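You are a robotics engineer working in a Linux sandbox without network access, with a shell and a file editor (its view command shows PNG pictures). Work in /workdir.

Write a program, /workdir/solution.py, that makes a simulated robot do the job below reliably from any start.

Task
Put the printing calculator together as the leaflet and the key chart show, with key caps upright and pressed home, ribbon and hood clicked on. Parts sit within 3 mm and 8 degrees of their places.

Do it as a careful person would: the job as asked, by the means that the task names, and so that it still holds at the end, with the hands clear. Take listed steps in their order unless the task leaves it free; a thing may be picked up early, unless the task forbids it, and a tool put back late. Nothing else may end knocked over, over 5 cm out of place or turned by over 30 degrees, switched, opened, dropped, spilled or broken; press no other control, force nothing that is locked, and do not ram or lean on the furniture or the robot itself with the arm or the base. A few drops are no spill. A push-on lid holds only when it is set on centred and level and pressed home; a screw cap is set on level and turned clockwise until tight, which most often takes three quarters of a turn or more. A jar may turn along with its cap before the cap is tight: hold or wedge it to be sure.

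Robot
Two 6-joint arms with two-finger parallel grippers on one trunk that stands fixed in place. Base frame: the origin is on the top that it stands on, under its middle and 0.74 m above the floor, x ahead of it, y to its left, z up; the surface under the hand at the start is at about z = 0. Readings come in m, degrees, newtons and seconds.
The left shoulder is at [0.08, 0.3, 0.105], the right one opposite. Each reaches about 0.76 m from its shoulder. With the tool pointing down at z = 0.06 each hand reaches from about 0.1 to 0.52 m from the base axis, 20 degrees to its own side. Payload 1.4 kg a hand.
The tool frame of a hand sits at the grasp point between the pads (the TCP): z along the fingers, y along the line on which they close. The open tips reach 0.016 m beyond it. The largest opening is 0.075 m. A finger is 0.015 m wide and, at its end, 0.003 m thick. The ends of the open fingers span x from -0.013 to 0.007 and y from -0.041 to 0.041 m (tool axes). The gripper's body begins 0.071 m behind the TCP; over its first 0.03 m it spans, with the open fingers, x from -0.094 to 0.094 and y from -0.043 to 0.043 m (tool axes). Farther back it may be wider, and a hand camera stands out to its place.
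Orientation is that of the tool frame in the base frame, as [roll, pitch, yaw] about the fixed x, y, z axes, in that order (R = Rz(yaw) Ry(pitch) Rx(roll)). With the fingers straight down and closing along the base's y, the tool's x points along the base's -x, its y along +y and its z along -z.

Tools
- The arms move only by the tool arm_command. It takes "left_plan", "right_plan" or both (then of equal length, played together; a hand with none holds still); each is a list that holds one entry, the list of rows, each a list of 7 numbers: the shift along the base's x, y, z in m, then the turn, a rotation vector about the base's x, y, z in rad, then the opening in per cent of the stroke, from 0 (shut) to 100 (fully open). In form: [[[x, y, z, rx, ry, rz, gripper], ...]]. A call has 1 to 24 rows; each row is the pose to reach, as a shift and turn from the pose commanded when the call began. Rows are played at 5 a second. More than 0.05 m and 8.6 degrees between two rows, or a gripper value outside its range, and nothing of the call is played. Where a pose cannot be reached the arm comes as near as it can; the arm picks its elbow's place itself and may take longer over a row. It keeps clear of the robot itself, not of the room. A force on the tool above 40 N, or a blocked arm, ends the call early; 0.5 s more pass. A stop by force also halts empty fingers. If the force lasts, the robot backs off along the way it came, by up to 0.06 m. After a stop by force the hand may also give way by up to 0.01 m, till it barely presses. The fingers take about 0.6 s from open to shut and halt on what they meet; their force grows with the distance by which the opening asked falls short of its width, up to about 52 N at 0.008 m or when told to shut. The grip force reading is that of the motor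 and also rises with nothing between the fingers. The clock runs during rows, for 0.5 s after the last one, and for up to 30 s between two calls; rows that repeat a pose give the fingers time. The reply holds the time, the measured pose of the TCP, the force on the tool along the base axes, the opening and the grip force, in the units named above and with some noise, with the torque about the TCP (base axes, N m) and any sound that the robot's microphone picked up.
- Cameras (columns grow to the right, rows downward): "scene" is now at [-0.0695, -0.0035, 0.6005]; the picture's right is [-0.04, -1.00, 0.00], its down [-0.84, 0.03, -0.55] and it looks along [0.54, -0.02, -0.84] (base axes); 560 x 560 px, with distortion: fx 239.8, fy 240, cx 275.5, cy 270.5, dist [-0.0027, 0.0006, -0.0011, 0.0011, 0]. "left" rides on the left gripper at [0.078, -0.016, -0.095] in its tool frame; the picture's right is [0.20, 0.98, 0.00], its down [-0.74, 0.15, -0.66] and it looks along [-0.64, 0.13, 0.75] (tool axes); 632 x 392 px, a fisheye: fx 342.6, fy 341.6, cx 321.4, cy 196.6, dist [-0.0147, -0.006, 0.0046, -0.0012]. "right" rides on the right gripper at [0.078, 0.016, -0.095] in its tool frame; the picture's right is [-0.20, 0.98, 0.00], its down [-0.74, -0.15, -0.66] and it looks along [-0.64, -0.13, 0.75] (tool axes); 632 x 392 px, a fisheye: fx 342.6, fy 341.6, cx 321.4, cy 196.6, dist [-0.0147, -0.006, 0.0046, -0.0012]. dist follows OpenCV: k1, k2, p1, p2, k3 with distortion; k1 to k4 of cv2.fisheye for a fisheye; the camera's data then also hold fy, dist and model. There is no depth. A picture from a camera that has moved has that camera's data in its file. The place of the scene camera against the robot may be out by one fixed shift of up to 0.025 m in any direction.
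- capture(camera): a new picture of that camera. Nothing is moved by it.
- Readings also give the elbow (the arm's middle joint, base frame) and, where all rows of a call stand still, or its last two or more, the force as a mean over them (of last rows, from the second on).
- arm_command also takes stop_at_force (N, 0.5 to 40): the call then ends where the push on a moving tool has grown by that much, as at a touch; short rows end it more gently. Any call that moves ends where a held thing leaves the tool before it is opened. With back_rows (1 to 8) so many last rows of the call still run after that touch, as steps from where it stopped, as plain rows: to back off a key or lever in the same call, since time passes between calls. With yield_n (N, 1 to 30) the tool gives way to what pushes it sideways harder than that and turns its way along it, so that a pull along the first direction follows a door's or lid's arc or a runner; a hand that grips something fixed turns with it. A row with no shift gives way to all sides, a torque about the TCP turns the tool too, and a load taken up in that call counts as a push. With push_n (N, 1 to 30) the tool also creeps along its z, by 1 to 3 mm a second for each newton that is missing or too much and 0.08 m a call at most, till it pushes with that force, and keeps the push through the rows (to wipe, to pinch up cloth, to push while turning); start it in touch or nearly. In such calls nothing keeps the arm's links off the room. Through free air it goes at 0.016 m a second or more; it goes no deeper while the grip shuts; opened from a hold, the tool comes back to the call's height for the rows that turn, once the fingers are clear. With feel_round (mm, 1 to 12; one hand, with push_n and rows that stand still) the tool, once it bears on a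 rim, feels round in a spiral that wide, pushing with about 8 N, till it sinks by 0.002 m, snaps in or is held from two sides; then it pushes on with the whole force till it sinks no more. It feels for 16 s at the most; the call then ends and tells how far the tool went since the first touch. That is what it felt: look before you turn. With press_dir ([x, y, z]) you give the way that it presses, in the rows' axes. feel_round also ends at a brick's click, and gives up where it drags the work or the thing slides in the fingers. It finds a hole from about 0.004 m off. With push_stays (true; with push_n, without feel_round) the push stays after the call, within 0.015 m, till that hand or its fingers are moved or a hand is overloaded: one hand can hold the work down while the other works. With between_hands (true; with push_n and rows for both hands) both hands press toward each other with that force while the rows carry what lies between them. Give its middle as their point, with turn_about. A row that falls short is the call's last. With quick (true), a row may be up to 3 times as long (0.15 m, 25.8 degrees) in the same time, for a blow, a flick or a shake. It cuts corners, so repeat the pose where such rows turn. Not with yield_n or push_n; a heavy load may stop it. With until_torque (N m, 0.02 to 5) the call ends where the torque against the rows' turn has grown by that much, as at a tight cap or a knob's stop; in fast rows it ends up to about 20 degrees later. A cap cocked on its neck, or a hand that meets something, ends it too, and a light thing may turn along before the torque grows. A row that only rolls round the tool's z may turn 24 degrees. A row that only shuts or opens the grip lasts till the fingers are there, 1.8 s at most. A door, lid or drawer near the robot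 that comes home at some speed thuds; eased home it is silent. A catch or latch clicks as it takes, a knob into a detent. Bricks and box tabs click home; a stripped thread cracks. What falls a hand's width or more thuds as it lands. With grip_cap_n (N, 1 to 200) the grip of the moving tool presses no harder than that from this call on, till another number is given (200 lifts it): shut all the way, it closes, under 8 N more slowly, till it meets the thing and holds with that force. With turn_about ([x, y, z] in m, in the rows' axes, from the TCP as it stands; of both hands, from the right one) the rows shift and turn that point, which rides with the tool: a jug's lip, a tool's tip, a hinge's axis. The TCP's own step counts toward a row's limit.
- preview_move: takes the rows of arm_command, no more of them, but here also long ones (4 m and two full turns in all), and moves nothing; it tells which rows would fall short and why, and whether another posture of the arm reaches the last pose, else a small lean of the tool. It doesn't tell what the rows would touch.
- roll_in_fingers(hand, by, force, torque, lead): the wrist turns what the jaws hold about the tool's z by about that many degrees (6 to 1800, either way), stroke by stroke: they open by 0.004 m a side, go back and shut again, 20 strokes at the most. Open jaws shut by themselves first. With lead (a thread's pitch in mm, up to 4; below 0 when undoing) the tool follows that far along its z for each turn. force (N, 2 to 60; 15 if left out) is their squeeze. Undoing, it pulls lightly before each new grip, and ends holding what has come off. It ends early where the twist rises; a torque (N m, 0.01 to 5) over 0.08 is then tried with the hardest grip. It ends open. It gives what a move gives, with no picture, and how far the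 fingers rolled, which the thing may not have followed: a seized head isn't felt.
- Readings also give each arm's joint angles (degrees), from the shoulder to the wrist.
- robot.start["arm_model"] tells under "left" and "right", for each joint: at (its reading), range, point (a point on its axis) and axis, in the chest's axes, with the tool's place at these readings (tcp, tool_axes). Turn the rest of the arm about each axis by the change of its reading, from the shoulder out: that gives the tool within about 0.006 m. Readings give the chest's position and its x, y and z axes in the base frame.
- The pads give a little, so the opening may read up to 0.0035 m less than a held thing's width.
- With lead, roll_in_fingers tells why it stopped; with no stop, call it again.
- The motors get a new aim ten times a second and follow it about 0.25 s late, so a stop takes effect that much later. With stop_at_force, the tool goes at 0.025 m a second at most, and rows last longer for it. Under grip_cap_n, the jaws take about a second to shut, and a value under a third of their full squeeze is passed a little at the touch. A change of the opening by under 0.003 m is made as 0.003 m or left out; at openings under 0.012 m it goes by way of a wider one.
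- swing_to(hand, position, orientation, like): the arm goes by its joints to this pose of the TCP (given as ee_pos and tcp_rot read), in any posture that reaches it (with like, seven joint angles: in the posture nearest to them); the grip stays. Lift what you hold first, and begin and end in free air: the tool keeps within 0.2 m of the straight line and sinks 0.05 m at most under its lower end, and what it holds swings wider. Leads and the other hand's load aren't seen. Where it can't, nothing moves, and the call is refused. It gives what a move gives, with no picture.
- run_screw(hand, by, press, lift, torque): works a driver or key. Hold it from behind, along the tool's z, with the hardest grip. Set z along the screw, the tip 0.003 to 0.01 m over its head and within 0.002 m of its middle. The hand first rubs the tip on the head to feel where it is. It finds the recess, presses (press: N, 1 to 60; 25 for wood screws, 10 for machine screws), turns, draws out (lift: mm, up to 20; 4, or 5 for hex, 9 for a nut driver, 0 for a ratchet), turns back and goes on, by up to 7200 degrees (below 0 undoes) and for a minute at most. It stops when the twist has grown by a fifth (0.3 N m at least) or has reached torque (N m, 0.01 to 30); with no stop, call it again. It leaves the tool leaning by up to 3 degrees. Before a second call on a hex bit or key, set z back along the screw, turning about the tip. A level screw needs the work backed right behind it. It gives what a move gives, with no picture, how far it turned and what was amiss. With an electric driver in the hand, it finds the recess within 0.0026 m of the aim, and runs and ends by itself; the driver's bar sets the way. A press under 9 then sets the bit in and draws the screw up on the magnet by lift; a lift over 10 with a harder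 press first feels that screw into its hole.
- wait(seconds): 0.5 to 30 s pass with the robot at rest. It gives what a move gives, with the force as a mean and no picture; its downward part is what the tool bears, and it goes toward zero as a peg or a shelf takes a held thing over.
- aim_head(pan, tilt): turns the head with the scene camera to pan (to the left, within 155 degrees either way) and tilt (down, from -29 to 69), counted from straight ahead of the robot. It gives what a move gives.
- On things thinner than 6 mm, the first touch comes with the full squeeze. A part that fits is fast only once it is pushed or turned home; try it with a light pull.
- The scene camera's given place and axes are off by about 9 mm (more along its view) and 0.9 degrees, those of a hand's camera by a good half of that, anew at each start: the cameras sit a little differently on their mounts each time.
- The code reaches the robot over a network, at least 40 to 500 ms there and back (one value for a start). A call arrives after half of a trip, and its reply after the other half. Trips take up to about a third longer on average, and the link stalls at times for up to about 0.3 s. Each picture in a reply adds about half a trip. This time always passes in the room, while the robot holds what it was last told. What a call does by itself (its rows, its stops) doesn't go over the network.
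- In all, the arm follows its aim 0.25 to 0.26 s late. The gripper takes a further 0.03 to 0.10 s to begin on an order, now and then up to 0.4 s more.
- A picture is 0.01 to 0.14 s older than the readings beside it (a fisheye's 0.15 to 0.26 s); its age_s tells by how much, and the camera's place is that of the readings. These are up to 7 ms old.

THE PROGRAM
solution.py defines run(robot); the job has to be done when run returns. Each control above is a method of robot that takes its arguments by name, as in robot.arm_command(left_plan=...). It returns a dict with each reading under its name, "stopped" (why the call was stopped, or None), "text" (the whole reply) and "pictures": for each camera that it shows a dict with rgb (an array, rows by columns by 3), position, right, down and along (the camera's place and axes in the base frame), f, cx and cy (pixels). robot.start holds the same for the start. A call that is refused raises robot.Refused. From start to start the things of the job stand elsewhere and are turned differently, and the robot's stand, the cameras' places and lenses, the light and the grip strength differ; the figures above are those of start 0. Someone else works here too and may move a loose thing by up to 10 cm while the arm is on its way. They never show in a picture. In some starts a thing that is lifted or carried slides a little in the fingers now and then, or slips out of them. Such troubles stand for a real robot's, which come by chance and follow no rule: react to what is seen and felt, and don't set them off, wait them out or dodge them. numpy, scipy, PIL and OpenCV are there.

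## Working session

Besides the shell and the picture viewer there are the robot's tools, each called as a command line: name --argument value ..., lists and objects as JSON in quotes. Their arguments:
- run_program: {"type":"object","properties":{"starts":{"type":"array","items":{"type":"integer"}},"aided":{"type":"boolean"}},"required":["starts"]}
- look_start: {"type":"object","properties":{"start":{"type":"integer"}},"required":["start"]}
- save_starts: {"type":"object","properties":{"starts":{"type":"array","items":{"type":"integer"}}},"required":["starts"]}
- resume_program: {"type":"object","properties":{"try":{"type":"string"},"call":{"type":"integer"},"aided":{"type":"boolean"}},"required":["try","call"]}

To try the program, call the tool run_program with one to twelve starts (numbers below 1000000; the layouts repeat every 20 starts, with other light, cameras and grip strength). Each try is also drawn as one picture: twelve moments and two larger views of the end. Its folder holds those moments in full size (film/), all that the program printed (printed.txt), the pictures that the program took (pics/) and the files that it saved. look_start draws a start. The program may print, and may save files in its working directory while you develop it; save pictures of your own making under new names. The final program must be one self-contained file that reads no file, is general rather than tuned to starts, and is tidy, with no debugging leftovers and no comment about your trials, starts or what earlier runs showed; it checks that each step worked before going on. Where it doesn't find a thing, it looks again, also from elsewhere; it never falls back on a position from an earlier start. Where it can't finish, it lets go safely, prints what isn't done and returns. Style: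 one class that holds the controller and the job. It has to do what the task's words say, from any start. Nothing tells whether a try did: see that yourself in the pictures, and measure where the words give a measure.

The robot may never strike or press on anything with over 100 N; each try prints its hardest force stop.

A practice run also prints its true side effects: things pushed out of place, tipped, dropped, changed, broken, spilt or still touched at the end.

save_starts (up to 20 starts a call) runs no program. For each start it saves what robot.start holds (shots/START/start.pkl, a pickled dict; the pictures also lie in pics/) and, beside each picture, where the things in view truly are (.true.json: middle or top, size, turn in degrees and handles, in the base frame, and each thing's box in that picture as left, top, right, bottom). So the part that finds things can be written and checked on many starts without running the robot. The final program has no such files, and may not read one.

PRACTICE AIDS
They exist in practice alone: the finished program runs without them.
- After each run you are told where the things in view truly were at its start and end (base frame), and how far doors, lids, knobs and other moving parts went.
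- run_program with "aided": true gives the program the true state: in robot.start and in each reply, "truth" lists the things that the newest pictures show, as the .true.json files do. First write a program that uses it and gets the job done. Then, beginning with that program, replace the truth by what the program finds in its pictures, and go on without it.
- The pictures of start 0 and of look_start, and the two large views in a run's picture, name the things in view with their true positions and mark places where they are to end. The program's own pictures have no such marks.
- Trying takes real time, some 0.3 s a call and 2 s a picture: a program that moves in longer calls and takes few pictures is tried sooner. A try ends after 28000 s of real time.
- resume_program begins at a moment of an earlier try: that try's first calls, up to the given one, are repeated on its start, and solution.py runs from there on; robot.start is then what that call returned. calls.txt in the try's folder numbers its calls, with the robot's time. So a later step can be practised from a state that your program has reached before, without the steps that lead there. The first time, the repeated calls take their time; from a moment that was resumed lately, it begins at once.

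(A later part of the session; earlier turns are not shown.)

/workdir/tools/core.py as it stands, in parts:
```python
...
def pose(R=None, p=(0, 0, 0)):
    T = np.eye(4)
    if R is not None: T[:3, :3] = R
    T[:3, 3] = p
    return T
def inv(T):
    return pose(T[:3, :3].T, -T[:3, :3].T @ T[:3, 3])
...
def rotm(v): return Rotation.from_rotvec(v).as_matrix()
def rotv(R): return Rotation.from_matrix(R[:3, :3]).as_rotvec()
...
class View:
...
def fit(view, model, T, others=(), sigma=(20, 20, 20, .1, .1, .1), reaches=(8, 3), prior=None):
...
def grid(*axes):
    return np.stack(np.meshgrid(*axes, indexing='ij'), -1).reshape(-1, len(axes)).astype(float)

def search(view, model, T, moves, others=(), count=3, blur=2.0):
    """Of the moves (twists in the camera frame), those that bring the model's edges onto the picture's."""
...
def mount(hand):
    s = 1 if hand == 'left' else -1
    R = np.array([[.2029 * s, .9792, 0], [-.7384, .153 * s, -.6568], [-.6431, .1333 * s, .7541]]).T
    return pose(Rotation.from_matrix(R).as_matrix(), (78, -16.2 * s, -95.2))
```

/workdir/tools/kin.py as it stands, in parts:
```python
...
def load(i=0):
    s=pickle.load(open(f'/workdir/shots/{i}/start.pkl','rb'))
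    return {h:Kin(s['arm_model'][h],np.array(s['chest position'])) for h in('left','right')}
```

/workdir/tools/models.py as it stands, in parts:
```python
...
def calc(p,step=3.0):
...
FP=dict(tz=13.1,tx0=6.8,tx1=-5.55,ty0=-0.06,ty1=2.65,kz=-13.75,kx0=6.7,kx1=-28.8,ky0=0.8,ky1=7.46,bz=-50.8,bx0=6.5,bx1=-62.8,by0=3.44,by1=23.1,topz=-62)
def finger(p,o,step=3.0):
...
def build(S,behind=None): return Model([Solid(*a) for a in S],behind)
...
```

```bash
cd /workdir && cat tools/models.py tools/xlib.py tools/kin.py
```

```text
from core import *
BLUE=(125,145,160); DARK=(48,50,60); STEEL=(150,152,155); BLACK=(30,32,38); GRIP=(22,24,24)
CP=dict(w=80,back=125,front=-125,deckx=2,deck=52,cheek=75,cheekz0=31,cheekz1=52,tx0=-120,tx=31,tz0=29,tz=6,
 sx0=-106,sx=31,c0=51,c1=20,c2=-11,c3=-51,plate=5.5,platez=6,pegw=2.5,pegz=11,
 rx0=17,rx1=61,ry=52.5,rw=2.5,rz=4,rtop=7,dx0=52,dx1=60,dy=27,dz=9,px=34,pw=2.5,pz=6,fx=107,fw=10,fy=32.5,ft=1.5,fz=22,ftop=40,fslot=4,fmouth=8,fknee=30,lip=24)
def calc(p,step=3.0):
    p=type('P',(),p); S=[]
    def add(pts,col,side=0.45,st=step): S.append((pts,col,side,st))
    add(block((p.deckx,p.back),(-p.w,p.w),(0,p.deck)),BLUE,.5)
    for s in(1,-1):
        add([(x,s*y,z) for y in(p.cheek,p.w) for x,z in((p.front,0),(p.front,p.cheekz0),(p.deckx,p.cheekz1),(p.deckx,0))],BLUE,.5)
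        add([(x,s*p.ry+y,p.deck+z) for x in(p.rx0,p.rx1) for y,z in((-p.rw,0),(p.rw,0),(-p.rw,p.rz),(p.rw,p.rz),(-.5,p.rtop),(.5,p.rtop))],BLACK,.8)
        ys=(s*p.fy-p.ft,s*p.fy+p.ft)
        add(block((p.fx-p.fw,p.fx+p.fw),ys,(p.deck,p.deck+p.fz)),STEEL,.75)
        for t in(1,-1):
            add([(p.fx+t*x,y,p.deck+z) for y in ys for x,z in((p.fw,p.fz),(p.fslot,p.fz),(p.fslot,p.fknee),(p.fmouth,p.ftop),(p.fw,p.ftop))],STEEL,.75)
    add(block((p.front,p.tx0),(-p.cheek,p.cheek),(0,p.lip)),BLUE,.5)
    add(block((p.dx0,p.dx1),(-p.dy,p.dy),(p.deck,p.deck+p.dz)),(110,110,112),.5)
    add(block((p.px-p.pw,p.px+p.pw),(-p.pw,p.pw),(p.deck,p.deck+p.pz)),STEEL,.5,step/2)
    for r in range(4):
        z=p.tz0+r*p.tz; x=p.sx0+r*p.sx
        add(block((p.tx0+r*p.tx,p.tx0+(r+1)*p.tx if r<3 else p.deckx),(-p.cheek,p.cheek),(0,z)),DARK,.3)
        for y in ((p.c0,p.c1,p.c2,p.c3) if r else (p.c1,)):
            add(block((x-p.plate,x+p.plate),(y-p.plate,y+p.plate),(z,z+p.platez)),STEEL,.2,step*.7)
            add(block((x-p.pegw,x+p.pegw),(y-p.pegw,y+p.pegw),(z+p.platez,z+p.pegz)),STEEL,.6,0)
    return S
FP=dict(tz=13.1,tx0=6.8,tx1=-5.55,ty0=-0.06,ty1=2.65,kz=-13.75,kx0=6.7,kx1=-28.8,ky0=0.8,ky1=7.46,bz=-50.8,bx0=6.5,bx1=-62.8,by0=3.44,by1=23.1,topz=-62)
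def finger(p,o,step=3.0):
    p=type('P',(),p); S=[]
    for s in(1,-1):
        def ring(z,x0,x1,y0,y1): return [(x,s*(o/2+y),z) for x in(x0,x1) for y in(y0,y1)]
        k=ring(p.kz,p.kx0,p.kx1,p.ky0,p.ky1); b=ring(p.bz,p.bx0,p.bx1,p.by0,p.by1)
        S.append((ring(p.tz,p.tx0,p.tx1,p.ty0,p.ty1)+k,GRIP,1,step))
        S.append((k+b,GRIP,1,step))
        S.append((b+ring(p.topz,p.bx0,p.bx1,p.by0,p.by1),GRIP,1,step))
    S.append((block((-90,12),(-65,65),(-100,p.topz)),GRIP,1,0))
    return S
def build(S,behind=None): return Model([Solid(*a) for a in S],behind)
def repoints(model,S): return np.vstack([o.points(np.array(a[0],float))[0] for o,a in zip(model.solids,S)])

def adjust(shots,groups,params,sig,shape,reaches,psig,behind=None,verbose=True,bsig=1):
    """shots: (view,group,arg,others); groups: {g:[T,prior]}; shape(params,arg)."""
    names=list(sig); p0=dict(params); params=dict(params); G=list(groups); n=len(names)+1
    bias=0
    for reach in reaches:
        cache={}; data=[]
        for v,g,arg,others in shots:
            if arg not in cache:
                m=build(shape(params,arg),behind)
                cache[arg]=(m,[(repoints(m,shape({**params,k:params[k]+.01},arg))-m.P)/.01 for k in names])
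            m,dP=cache[arg]; T=groups[g][0]
            i,uv,nn,want=visible_edges(v,m,T,others)
            at,q,pol=edge_peaks(v,uv,nn,want,reach)
            base,J=jacobian(v,T,m.P[i],nn)
            Jp=np.array([((v.project(apply(T,m.P[i]+.01*d[i]))-base)*nn).sum(1)/.01 for d in dP]).T.reshape(len(i),-1)
            data.append((G.index(g),at,q,pol,J,Jp))
        N=n+6*len(G); x=np.zeros(N); x[n-1]=bias
        W=np.r_[[1/sig[k]**2 for k in names],1/bsig**2,np.tile(1/np.array(psig,float)**2,len(G))]
        off=np.r_[[params[k]-p0[k] for k in names],0,np.concatenate([untwist(inv(groups[g][1])@groups[g][0]) for g in G])]
        for scale in np.geomspace(reach*.6,max(.6,reach/5),5):
            H=np.diag(W); b=-W*(off+x); st=[]
            for gi,at,q,pol,J,Jp in data:
                ix=np.r_[np.arange(n),n+6*gi+np.arange(6)]
                e=at-(Jp@x[:n-1]+J@x[ix[n:]])[:,None]+pol*x[n-1]
                w=np.minimum(q,.5)*2/(1+(e/scale)**2)**2; k=w.argmax(1)[:,None]
                e,w,pl=(np.take_along_axis(a,k,1)[:,0] for a in(e,w,pol))
                A=np.c_[Jp,-pl,J]; H[np.ix_(ix,ix)]+=A.T@(A*w[:,None]); b[ix]+=A.T@(w*e); st.append(((np.abs(e)<1)&(w>0)).mean())
            x+=np.linalg.solve(H,b)
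        for j,k in enumerate(names): params[k]+=x[j]
        bias=x[n-1]
        for j,g in enumerate(G): groups[g][0]=groups[g][0]@twist(x[n+6*j:n+6*j+6])
        if verbose: print('reach',reach,'inl',np.round(np.mean(st),3),'bias',round(bias,3))
    sd=np.sqrt(np.diag(np.linalg.inv(H)))
    if verbose: print(' '.join(f'{k}={params[k]:.2f}({sd[j]:.2f})' for j,k in enumerate(names)))
    return params,st
import numpy as np, cv2, pickle, time
from scipy.spatial.transform import Rotation as Rot
LOG=[]
def down(yaw=0,pitch=0,roll=0):
    return Rot.from_euler('z',yaw,degrees=True)*Rot.from_euler('y',-pitch,degrees=True)*Rot.from_euler('x',roll,degrees=True)*Rot.from_euler('xyz',[180,0,180],degrees=True)
class X:
    def __init__(s,robot):
        s.r=robot; s.last=robot.start; s.grip={'left':100,'right':100}; s.pics=[]
    def pose(s,h):
        return np.array(s.last[h+'_ee_pos']),Rot.from_euler('xyz',s.last[h+'_tcp_rot'],degrees=True)
    def note(s,rep,tag=''):
        if 'left_ee_pos' in rep: s.last=rep
        LOG.append((tag,{k:v for k,v in rep.items() if k!='pictures'}))
        return rep
    def cmd(s,h,rows,**k):
        rows=[[float(v) for v in r] for r in rows]
        return s.note(s.r.arm_command(**{h+'_plan':[rows]},**k),('cmd',h,rows,k))
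    def rel(s,h,d,w=(0,0,0),g=None,step=0.03,hold=1,**k):
        d=np.array(d,float);w=np.array(w,float)
        if g is not None: s.grip[h]=g
        n=max(1,int(np.ceil(max(np.linalg.norm(d)/step,np.degrees(np.linalg.norm(w))/7.5))))
        m=int(np.ceil(n/(24-hold)))
        for j in range(m):
            nn=int(np.ceil(n/m))
            rows=[[*(d/m*(i+1)/nn),*(w/m*(i+1)/nn),s.grip[h]] for i in range(nn)]
            rows+= [rows[-1]]*hold
            rep=s.cmd(h,rows,**k)
        return rep
    def go(s,h,p,R=None,g=None,it=1,**k):
        for i in range(it):
            p0,R0=s.pose(h)
            w=(R*R0.inv()).as_rotvec() if R is not None else np.zeros(3)
            rep=s.rel(h,np.array(p)-p0,w,g,**k)
        p0,R0=s.pose(h)
        print('go',h,np.round(p,4),'err mm',np.round((p0-p)*1000,1),'rot',None if R is None else np.round((R0*R.inv()).as_rotvec(degrees=True),1),rep['stopped'],rep[h+'_ft_force'])
        return rep
    def cap(s,c,tag=''):
        rep=s.note(s.r.capture(camera=c),('cap',c))
        s.pics.append((tag,c,rep['pictures'][c],{k:v for k,v in s.last.items() if k!='pictures'},rep.get('truth')))
        return rep
    def save(s):
        pickle.dump(dict(log=LOG,pics=s.pics),open('log.pkl','wb'))
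import numpy as np,pickle
from scipy.spatial.transform import Rotation as Rot
class Kin:
    def __init__(s,m,chest):
        k=[0,1,3,4,5,6]
        s.at=np.radians(np.array(m['at'])[k]); s.rng=np.radians(np.array(m['range'])[k])
        s.pt=np.array(m['point'])[k]+chest; s.ax=np.array(m['axis'],float)[k]; s.ax/=np.linalg.norm(s.ax,axis=1)[:,None]
        s.tcp=np.array(m['tcp'])+chest; s.R=Rot.from_matrix(np.array(m['tool_axes']).T).as_matrix()
    def fk(s,q):
        R=np.eye(3);t=np.zeros(3);A=[];P=[]
        for i in range(6):
            A.append(R@s.ax[i]);P.append(R@s.pt[i]+t)
            r=Rot.from_rotvec(s.ax[i]*(q[i]-s.at[i])).as_matrix()
            t=t+R@(s.pt[i]-r@s.pt[i]);R=R@r
        p=R@s.tcp+t;A=np.array(A);P=np.array(P)
        return p,R@s.R,np.vstack([np.cross(A,p-P).T,A.T])
    def ik(s,p,R,q=None):
        q=s.at.copy() if q is None else q.copy()
        for i in range(60):
            p0,R0,J=s.fk(q)
            e=np.r_[p-p0,0.2*Rot.from_matrix(R@R0.T).as_rotvec()]
            if np.linalg.norm(e)<1e-5:break
            J=J.copy();J[3:]*=0.2
            dq=J.T@np.linalg.solve(J@J.T+1e-5*np.eye(6),e)
            q+=dq*min(1,0.4/np.abs(dq).max())
        return q,np.linalg.norm(e)
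    def margin(s,p,R):
        q,e=s.ik(np.array(p),R)
        if e>1e-3: return -99,q
        return np.degrees(np.minimum(q-s.rng[:,0],s.rng[:,1]-q).min()),q
def load(i=0):
    s=pickle.load(open(f'/workdir/shots/{i}/start.pkl','rb'))
    return {h:Kin(s['arm_model'][h],np.array(s['chest position'])) for h in('left','right')}
```

```bash
cd /workdir && cat scratch/c1.py scratch/e2.py scratch/f2.py tools/zoom.py tools/mont.py; ls src; python -c "
import pickle
s=pickle.load(open('shots/0/start.pkl','rb'))
print(s.keys()); print(s['arm_model']['left'])
print(s['text'][:1500])
"; cat shots/0/pics/000_scene.true.json | head -60
```

```text
import sys; sys.path.insert(0,'tools')
from models import *; from mont import mont
np.set_printoptions(suppress=True,linewidth=160,precision=2)
L=pickle.load(open('runs/005_start0/log.pkl','rb'))['pics']
_,HE=pickle.load(open('scratch/FP.pkl','rb')); C=pickle.load(open('scratch/C0.pkl','rb'))
W=pose(None,(350,0,0))
shots=[];groups={}
def others(k):
    h=L[k][1]; return ((build(finger(FP,L[k][3][h+'_opening']*1000)),HE[(0,h)][0]),)
for k,(R,p) in C.items():
    T=inv(pose(R,p*1000))@W; groups[k]=[T,T]; shots.append((View(L[k][2]),k,0,others(k)))
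sig={k:3 for k in CP}; 
for k in('sx0','c1','tz0','sx'): sig[k]=.001
CP['sx']=30.7
P,st=adjust(shots,groups,CP,sig,lambda p,a:calc(p),(6,5,4,4,3,3),(3,3,3,.02,.02,.02),bsig=.01)
print(np.array(st))
pickle.dump((P,groups),open('scratch/CP1.pkl','wb'))
ims=[]
m=build(calc(P))
for v,g,o,oth in [shots[j] for j in (0,2,3,4)]:
    T=groups[g][0]; i,uv,n,w=visible_edges(v,m,T,oth)
    ims.append(draw(v,[(uv,(0,255,0))],2)[:,:1000] if g in(16,20) else draw(v,[(uv,(0,255,0))],2)[:,150:1150])
mont(ims,2,'scratch/z.png')
def run(robot):
    x=X(robot)
    try:
        x.go('right',[0.3,-0.33,0.15],down(0,0))
        x.go('left',[0.3,0.3,0.15],down(0,0))
        x.cap('scene')
        for h,sg in(('left',1),('right',-1)):
            V=[([0.36,0.24,0.08],0,0,100),([0.30,0.22,0.05],0,10,100),([0.27,0.25,0.06],0,-15,100),([0.3,0.2,0.07],-80,0,100),([0.36,0.22,0.07],80,0,100),
               ([0.27,0.1,0.11],0,0,100),([0.26,0.0,0.08],0,0,100),([0.30,0.0,0.1],0,-15,100),([0.33,0.0,0.1],0,20,0),([0.26,0.0,0.07],0,25,0),([0.39,0.0,0.11],0,20,100),([0.42,0.0,0.13],0,30,30),
               ([0.40,-0.02,0.13],-45,25,100),([0.41,-0.01,0.12],-90,30,100),([0.35,-0.01,0.1],-90,20,100),([0.28,-0.01,0.09],-90,10,100),([0.3,0.04,0.08],-90,35,100),([0.3,0.1,0.08],-90,35,100),([0.4,0.08,0.1],-90,35,100),([0.3,0.02,0.12],-130,0,100),([0.3,0.05,0.13],-40,0,0),([0.3,0.33,0.15],0,0,100)]
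            if h=='right':
                V=[([0.42,0.23,0.07],0,0,100),([0.41,0.23,0.06],0,30,100),([0.34,0.28,0.05],0,0,100),([0.34,0.29,0.05],0,30,100),([0.34,0.3,0.07],-70,0,100),([0.34,0.19,0.09],0,0,100),([0.34,0.19,0.08],0,30,100),([0.35,0.2,0.09],-90,20,100),([0.42,0.22,0.08],-90,20,100),([0.26,0.23,0.06],0,0,100)]+V[5:]
            for p,yaw,pit,g in V:
                x.go(h,[p[0],sg*p[1],p[2]],down(sg*yaw,pit),g=g,hold=3); x.cap(h,'view')
        h='left'
        x.go(h,[0.3,0.1,0.12],down(0,10),g=30)
        x.go(h,[0.29,0.0,0.08],down(0,10),hold=3); x.cap(h,'step')
        for ax in range(3):
            for s in (1,1,1,1,1,1,-1,-1,-1,-1,-1,-1):
                d=np.zeros(3); d[ax]=s*0.0007
                r=x.rel(h,d,hold=2); print(ax,s,r[h+'_ee_pos'],r[h+'_tcp_rot'],r[h+'_ft_force']); x.cap(h,'step')
    finally:
        x.save()
import sys; sys.path.insert(0,'tools')
from models import *; from mont import mont
np.set_printoptions(suppress=True,linewidth=160,precision=2)
L=pickle.load(open('runs/006_start0/log.pkl','rb'))['pics']
BG=(120,120,120)
shots=[];groups={}
for tag,h,p,s,t in L[:6]+L[7:13]: shots.append((View(p),(0,h),round(s[h+'_opening']*1000,1),()))
for i in range(20):
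    s=pickle.load(open(f'shots/{i}/start.pkl','rb'))
    for h in('left','right'): shots.append((View(s['pictures'][h]),(i,h),75.0,()))
for v,g,o,_ in shots:
    if g in groups: continue
    m=build(finger(FP,o),BG); T0=inv(mount(g[1]))
    a=np.arange(-21,21.1,1.5)
    T,gd,d=max((fit(v,m,T,sigma=(5,5,5,.01,.01,.01),prior=T0,reaches=(8,4)) for T in search(v,m,T0,grid(a,a,np.arange(-20,21,4),[0],[0],[0]),blur=3)),key=lambda r:r[1])
    groups[g]=[T,T0]
P,st=adjust(shots,groups,FP,{k:5 for k in FP if k not in('topz',)},finger,(6,4,4,3,3,3),(4,4,4,.006,.006,.006),BG,bsig=.01)
print(np.array(st))
A=np.array([np.r_[inv(T)[:3,3]-inv(T0)[:3,3],np.degrees(rotv(inv(T0)@T))] for T,T0 in groups.values()]); print(A); print(A.mean(0),A.std(0))
pickle.dump((P,groups),open('scratch/FP.pkl','wb'))
ims=[]
for k in (0,3,7,10,20,25):
    v,g,o,_=shots[k]; m=build(finger(P,o),BG); T=groups[g][0]; i,uv,n,w=visible_edges(v,m,T)
    ims.append(draw(v,[(uv,(0,255,0))],2.5)[:650,300:1300])
mont(ims,2,'scratch/z.png')
import sys,pickle; sys.path.insert(0,'/workdir/tools')
from mont import *
def up(im,g=0.6): return (255*(im/255.)**g).astype(np.uint8)
if __name__=='__main__':
    L=pickle.load(open(sys.argv[1],'rb'))['pics']; sc=float(sys.argv[2]); cols=int(sys.argv[3]); ims=[]
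    for a in sys.argv[4:]:
        k,x0,y0,x1,y1=map(int,a.split(','))
        im=up(L[k][2]['rgb'][::-1,::-1,::-1])[y0:y1,x0:x1]
        im=cv2.resize(im,None,fx=sc,fy=sc,interpolation=cv2.INTER_CUBIC); cv2.putText(im,a,(4,14),0,0.5,(0,255,255),1); ims.append(im)
    mont(ims,cols,'/workdir/scratch/z.png')
import sys,cv2,numpy as np
def mont(ims,cols,out,scale=1.0):
    h=max(i.shape[0] for i in ims); w=max(i.shape[1] for i in ims)
    rows=(len(ims)+cols-1)//cols
    g=np.zeros((rows*h,cols*w,3),np.uint8)
    for k,i in enumerate(ims):
        if i.ndim==2: i=cv2.cvtColor(i,cv2.COLOR_GRAY2BGR)
        g[(k//cols)*h:(k//cols)*h+i.shape[0],(k%cols)*w:(k%cols)*w+i.shape[1]]=i
    if scale!=1: g=cv2.resize(g,None,fx=scale,fy=scale,interpolation=cv2.INTER_CUBIC if scale>1 else cv2.INTER_AREA)
    cv2.imwrite(out,g)
if __name__=='__main__':
    out,cols,scale=sys.argv[1],int(sys.argv[2]),float(sys.argv[3])
    ims=[]
    for f in sys.argv[4:]:
        im=cv2.imread(f)
        if 'scene' not in f and 'film' not in f: im=np.ascontiguousarray(im[::-1,::-1])
        cv2.putText(im,f.split('/')[-1],(4,14),0,0.5,(0,255,255),1)
        ims.append(im)
    mont(ims,cols,out,scale)
dict_keys(['stopped', 'text', 'clock', 'left_ee_pos', 'left_tcp_rot', 'left_ft_force', 'left_torque', 'left_opening', 'left_grasp_force', 'left_joint angles', 'left_elbow', 'right_ee_pos', 'right_tcp_rot', 'right_ft_force', 'right_torque', 'right_opening', 'right_grasp_force', 'right_joint angles', 'right_elbow', 'chest position', 'chest axes', 'head pan, tilt', 'pictures', 'arm_model'])
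{'at': [0.33, 25.68, 0.0, 76.94, 78.69, 89.73, 0.47], 'range': [[-148.0, 173.0], [-88.0, 118.0], [0.0, 0.0], [2.0, 175.0], [-88.0, 88.0], [2.0, 178.0], [-118.0, 118.0]], 'point': [[0.06, 0.3, -0.0409], [0.08, 0.2999, 0.0], [0.08, 0.2999, 0.0], [0.1944, 0.2992, 0.238], [0.4466, 0.2978, 0.243], [0.4844, 0.2976, 0.1681], [0.4441, 0.2976, 0.1337]], 'axis': [[0.0, 0.0, -1.0], [0.0057, 1.0, 0.0], [0.0, 0.0, 0.0], [0.0057, 1.0, 0.0], [0.0057, 1.0, 0.0], [0.9997, -0.0057, -0.023], [0.023, 0.0046, 0.9997]], 'slides': [False, False, False, False, False, False, False], 'tcp': [0.3971, 0.2969, 0.0037], 'tool_axes': [[-0.9997, -0.0024, 0.023], [-0.0025, 1.0, -0.0046], [-0.023, -0.0046, -0.9997]]}
clock: 0.0
left_ee_pos: [0.3972, 0.2969, 0.1088]
left_tcp_rot: [-179.7, -1.3, -179.9]
left_ft_force: [-0.2, -0.3, 0.2]
left_torque: [-0.04, 0.0, 0.01]
left_opening: 0.075
left_grasp_force: 0.0
left_joint angles: [0.3, 25.7, 0.0, 76.9, 78.7, 89.7, 0.5]
left_elbow: [0.1941, 0.299, 0.3429]
right_ee_pos: [0.3991, -0.2969, 0.117]
right_tcp_rot: [179.8, -1.7, 180.0]
right_ft_force: [-0.4, -0.3, 0.5]
right_torque: [-0.02, -0.01, -0.01]
right_opening: 0.075
right_grasp_force: 0.0
right_joint angles: [0.4, 26.6, 0.0, 73.8, 81.3, 89.8, 0.4]
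right_elbow: [0.1979, -0.2991, 0.3408]
chest position: [0.0001, 0.0001, 0.105]
chest axes: [[1.0, 0.0, 0.0], [0.0, 1.0, 0.0], [0.0, 0.0, 1.0]]
head pan, tilt: [-2.2, 57.0]
{"time_s": 0.0, "things": [{"name": "paper roll", "centre": [0.34, -0.185, 0.028], "size": [0.08, 0.048, 0.048], "yaw": -90.0, "tilt": 0, "foot_top_z": [0.004, 0.052], "box": [315, 250, 343, 266]}, {"name": "zero key cap", "centre": [0.226, 0.244, 0.011], "size": [0.05, 0.017, 0.013], "yaw": -98.0, "tilt": 0, "foot_top_z": [0.004, 0.017], "box": [163, 297, 184, 306]}, {"name": "one key cap", "centre": [0.344, 0.244, 0.011], "size": [0.017, 0.017, 0.013], "yaw": -91.0, "tilt": 0, "foot_top_z": [0.004, 0.017], "box": [177, 261, 185, 268]}, {"name": "two key cap", "centre": [0.255, -0.17, 0.011], "size": [0.017, 0.017, 0.013], "yaw": 6.0, "tilt": 0, "foot_top_z": [0.004, 0.017], "box": [323, 283, 332, 291]}, {"name": "three key cap", "centre": [0.404, 0.184, 0.011], "size": [0.017, 0.017, 0.013], "yaw": -94.0, "tilt": 0, "foot_top_z": [0.004, 0.017], "box": [201, 245, 208, 251]}, {"name": "four key cap", "centre": [0.284, 0.244, 0.011], "size": [0.017, 0.017, 0.013], "yaw": -177.0, "tilt": 0, "foot_top_z": [0.004, 0.017], "box": [174, 279, 182, 286]}, {"name": "five key cap", "centre": [0.404, 0.304, 0.011], "size": [0.017, 0.017, 0.013], "yaw": -97.0, "tilt": 0, "foot_top_z": [0.004, 0.017], "box": [160, 245, 169, 252]}, {"name": "six key cap", "centre": [0.255, -0.29, 0.011], "size": [0.017, 0.017, 0.013], "yaw": -90.0, "tilt": 0, "foot_top_z": [0.004, 0.017], "box": [367, 282, 375, 290]}, {"name": "seven key cap", "centre": [0.344, 0.184, 0.011], "size": [0.017, 0.017, 0.013], "yaw": 7.0, "tilt": 0, "foot_top_z": [0.004, 0.017], "box": [199, 260, 205, 268]}, {"name": "eight key cap", "centre": [0.255,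 -0.23, 0.011], "size": [0.017, 0.017, 0.013], "yaw": -93.0, "tilt": 0, "foot_top_z": [0.004, 0.017], "box": [345, 283, 353, 290]}, {"name": "nine key cap", "centre": [0.344, 0.304, 0.011], "size": [0.017, 0.017, 0.013], "yaw": -176.0, "tilt": 0, "foot_top_z": [0.004, 0.017], "box": [156, 261, 164, 269]}, {"name": "total key cap", "centre": [0.284, 0.184, 0.011], "size": [0.017, 0.017, 0.013], "yaw": -96.0, "tilt": 0, "foot_top_z": [0.004, 0.017], "box": [195, 278, 204, 286]}, {"name": "plus key cap", "centre": [0.404, 0.244, 0.011], "size": [0.017, 0.017, 0.013], "yaw": -89.0, "tilt": 0, "foot_top_z": [0.004, 0.017], "box": [181, 245, 189, 251]}, {"name": "minus key cap", "centre": [0.284, 0.304, 0.011], "size": [0.017, 0.017, 0.013], "yaw": 8.0, "tilt": 0, "foot_top_z": [0.004, 0.017], "box": [151, 279, 159, 287]}, {"name": "ribbon cassette", "centre": [0.34, -0.285, 0.012], "size": [0.056, 0.022, 0.015], "yaw": -90.0, "tilt": 0, "foot_top_z": [0.004, 0.019], "box": [352, 255, 373, 265]}, {"name": "printer hood", "centre": [0.423, -0.23, 0.016], "size": [0.12, 0.052, 0.024], "yaw": -90.0, "tilt": 0, "foot_top_z": [0.004, 0.028], "box": [318, 229, 361, 248]}]}
```

View /workdir/start0/pics/000_scene.png

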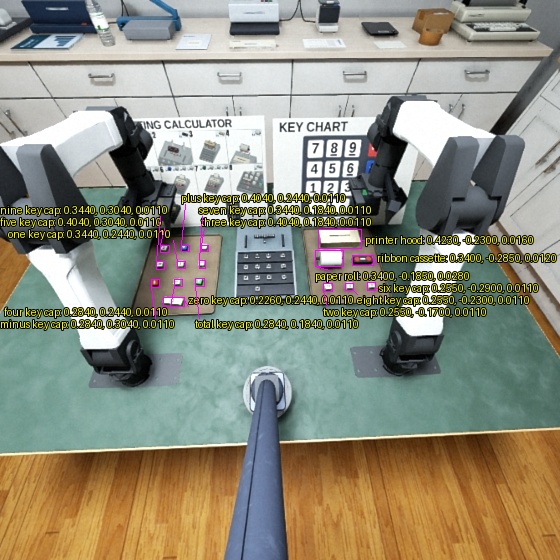

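```bash
cd /workdir && python tools/zoom.py runs/005_start0/log.pkl 1.4 2 2,0,0,632,392 4,0,0,632,392 7,0,0,632,392 11,0,0,632,392 24,0,0,632,392 27,0,0,632,392 && cp scratch/z.png scratch/z1.png && python tools/zoom.py runs/005_start0/log.pkl 1.4 2 9,0,0,632,392 12,0,0,632,392 14,0,0,632,392 16,0,0,632,392 19,0,0,632,392 30,0,0,632,392
```

```text
(no output)
```

View /workdir/scratch/z1.png

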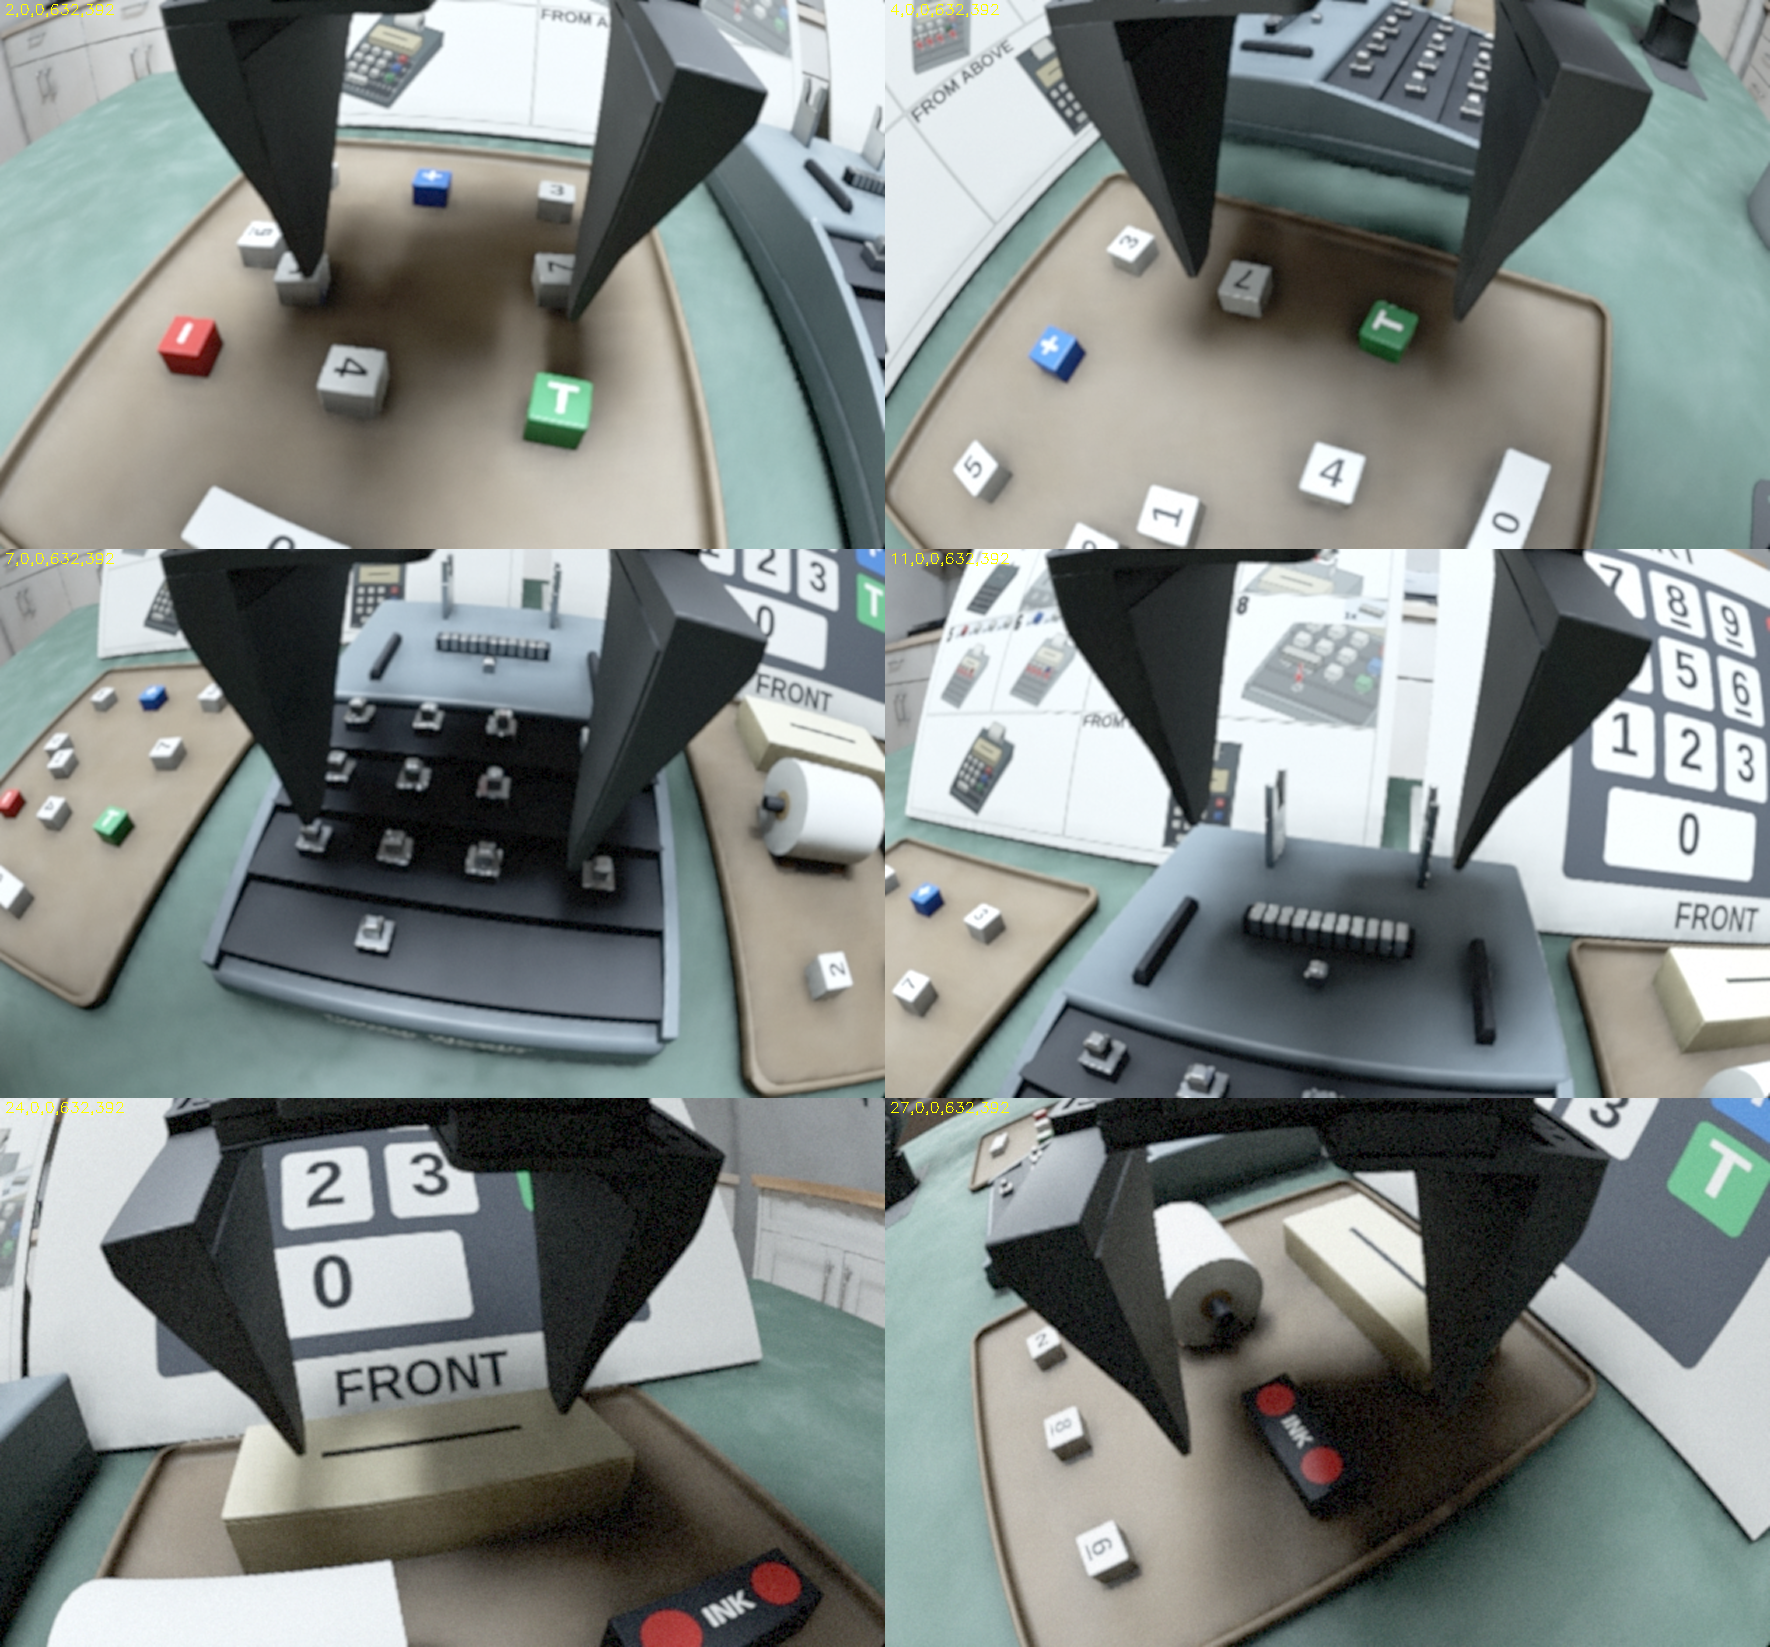

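View /workdir/scratch/z.png

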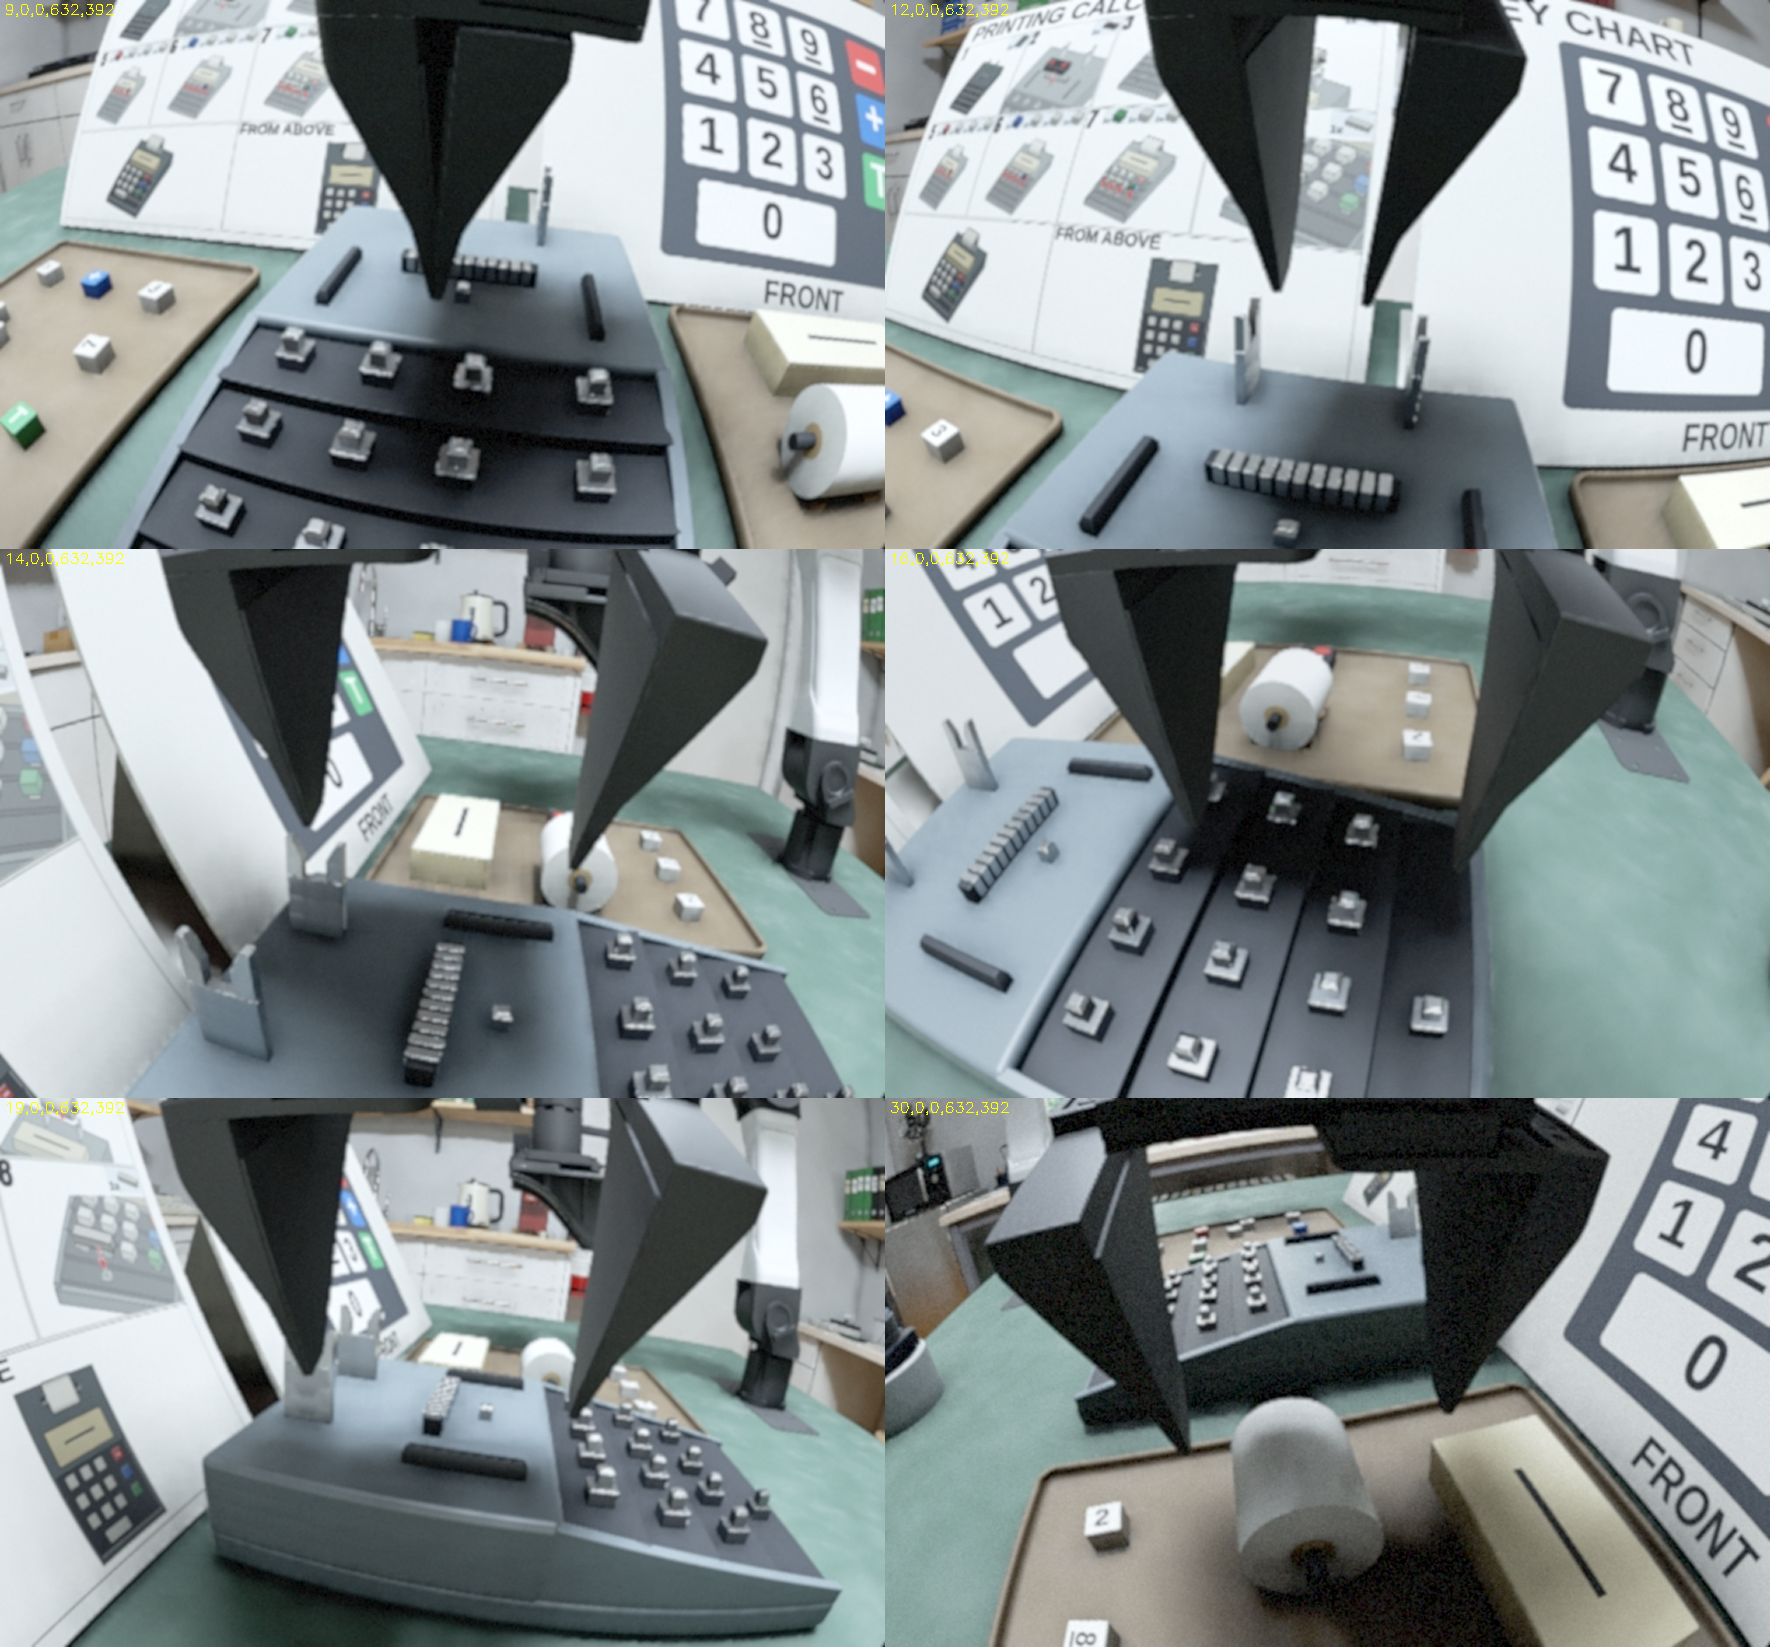

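```bash
cd /workdir && cat > scratch/c2.py <<'EOF'
import sys,time; sys.path.insert(0,'tools')
from models import *; from mont import mont
np.set_printoptions(suppress=True,linewidth=160,precision=2)
L=pickle.load(open('runs/005_start0/log.pkl','rb'))['pics']
FPp,HE=pickle.load(open('scratch/FP.pkl','rb')); P,G=pickle.load(open('scratch/CP1.pkl','rb'))
W=pose(None,(350,0,0)); m=build(calc(P))
def others(k):
    h=L[k][1]; return ((build(finger(FP,L[k][3][h+'_opening']*1000)),HE[(0,h)][0]),)
out={}
for k in list(range(6,22))+list(range(33,49)):
    t=time.time()
    h=L[k][1]; v=View(L[k][2]); tool=v.read@inv(mount(h))
    c=np.radians((2,-1.4,-0.5) if h=='left' else (-3.2,1.5,0.4))
    tl=pose(rotm(c)@tool[:3,:3],tool[:3,3])
    T0=HE[(0,h)][0]@inv(tl)@W; o=others(k)
    a=np.arange(-16,16.1,2)
    res=[fit(v,m,T,o,reaches=(8,5,3)) for T in search(v,m,T0,grid(a,a,np.arange(-12,13,6),[0],[0],[-.02,0,.02]),o,blur=2.5,count=4)]
    T,g,d=max(res,key=lambda r:r[1]); out[k]=T
    true=W@inv(T)@HE[(0,h)][0]
    print(k,h,tool[:3,3],np.round([r[1] for r in res],2),true[:3,3]-tool[:3,3],np.degrees(rotv(true@inv(tool))),round(time.time()-t,2))
pickle.dump(out,open('scratch/C2.pkl','wb'))
EOF
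python scratch/c2.py
```

```text
6 left [271.08  98.37 110.14] [0.78 0.78 0.42 0.32] [ 1.41  1.65 -0.35] [ 2.2  -1.33 -0.36] 0.46
7 left [261.1   -0.84  81.34] [0.65 0.39 0.65 0.41] [ 3.32  2.59 -2.64] [ 2.21 -1.87 -0.36] 0.42
8 left [291.88  -0.42  95.06] [0.77 0.77 0.46 0.44] [ 1.04  0.06 -4.78] [ 2.2  -2.54 -0.75] 0.41
9 left [331.92  -0.86  98.92] [0.7 0.7 0.7 0.7] [ 1.61  2.34 -1.16] [ 2.28 -1.58  0.01] 0.36
10 left [260.73  -1.85  70.38] [0.61 0.54 0.61 0.39] [ 4.69  3.17 -1.03] [ 1.86 -2.05 -0.09] 0.46
11 left [393.42   0.09 112.11] [0.55 0.37 0.47 0.54] [-2.03  1.62 -0.31] [ 1.89 -1.71 -0.31] 0.27
12 left [420.34  -2.03 125.93] [0.65 0.46 0.42 0.43] [-1.    2.5  -0.08] [ 1.37 -1.26 -0.47] 0.24
13 left [399.11 -20.48 134.11] [0.6  0.41 0.42 0.59] [-1.69  1.9  -0.87] [ 1.22 -1.37 -0.44] 0.32
14 left [411.67 -11.93 120.48] [0.65 0.64 0.66 0.35] [-2.33 -0.61 -1.16] [ 2.55 -0.98 -0.2 ] 0.31
15 left [351.48 -12.21  98.53] [0.59 0.61 0.51 0.41] [-0.02  1.25 -1.33] [ 2.17 -1.02 -0.1 ] 0.37
16 left [281.54 -11.8   88.01] [0.68 0.68 0.4  0.68] [ 0.92  0.75 -1.45] [ 1.8  -1.49 -0.17] 0.41
17 left [301.01  39.09  81.78] [0.45 0.38 0.29 0.25] [-0.82  1.19 -1.59] [ 1.69 -0.63 -0.08] 0.46
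18 left [302.03  96.64  79.91] [0.49 0.38 0.45 0.22] [-1.29  0.91 -1.73] [ 1.44 -0.55 -0.01] 0.48
19 left [398.57  80.5  103.19] [0.69 0.68 0.68 0.68] [-2.62 -0.07 -1.5 ] [ 1.68 -0.56 -0.05] 0.46
20 left [300.72  17.5  119.44] [0.69 0.69 0.69 0.69] [ 1.39 -0.32  0.77] [ 2.14 -0.76 -0.57] 0.38
21 left [302.96  49.35 128.73] [0.72 0.71 0.51 0.38] [ 0.4  -0.73 -1.28] [ 1.97 -1.64 -0.61] 0.4
33 right [ 267.15 -100.35  109.86] [0.83 0.44 0.33 0.62] [ 5.35 -8.4  -3.34] [-2.49  0.8  -0.27] 0.38
34 right [262.08  -0.73  81.72] [0.68 0.68 0.43 0.4 ] [  7.59 -11.78  -2.83] [-2.86  0.3  -0.21] 0.38
35 right [293.09   5.06  92.73] [0.8  0.81 0.8  0.32] [  6.06 -10.96  -2.63] [-2.53  0.36  0.04] 0.36
36 right [327.45  -4.24 100.27] [0.74 0.74 0.74 0.32] [  5.54 -12.19  -3.94] [-2.81  0.66 -0.26] 0.33
37 right [260.17  -0.89  69.14] [0.61 0.62 0.45 0.46] [ 10.11 -13.53  -3.91] [-3.11  0.12 -0.28] 0.44
38 right [387.35   3.05 113.05] [0.64 0.55 0.45 0.34] [ 0.98 -9.24 -3.61] [-2.89  0.66 -0.21] 0.28
39 right [420.07   1.31 123.72] [0.75 0.53 0.49 0.56] [ 1.56 -7.89 -4.55] [-3.21  1.43 -0.61] 0.23
40 right [401.82  19.63 135.35] [0.61 0.51 0.59 0.62] [ 1.93 -7.54 -5.85] [-3.28  1.47 -0.53] 0.28
41 right [409.73  10.26 120.76] [0.71 0.7  0.43 0.38] [ 0.2  -7.17 -5.52] [-3.22  1.9  -0.39] 0.32
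42 right [348.97   9.17  97.01] [0.68 0.67 0.38 0.59] [  3.5  -10.56  -3.71] [-3.69  1.45 -0.4 ] 0.35
43 right [280.05  12.25  90.46] [0.66 0.42 0.42 0.35] [  5.76 -11.39  -3.01] [-3.44  0.46 -0.49] 0.38
44 right [300.9  -40.27  80.27] [0.6  0.54 0.33 0.6 ] [ 1.95 -7.87 -5.63] [-3.3   2.04 -0.44] 0.41
45 right [300.57 -98.33  81.76] [0.58 0.58 0.33 0.58] [-0.05 -6.04 -5.23] [-2.49  1.93 -0.52] 0.41
46 right [397.   -81.78  99.18] [0.69 0.67 0.69 0.29] [-0.81 -4.32 -4.73] [-2.63  2.63 -0.36] 0.38
47 right [300.66 -20.08 120.16] [0.64 0.63 0.59 0.28] [  5.17 -10.27  -1.56] [-3.31  0.59 -0.41] 0.37
48 right [300.5  -48.42 127.08] [0.79 0.79 0.41 0.79] [ 3.62 -7.65 -2.64] [-2.64  0.23 -0.04] 0.36
```

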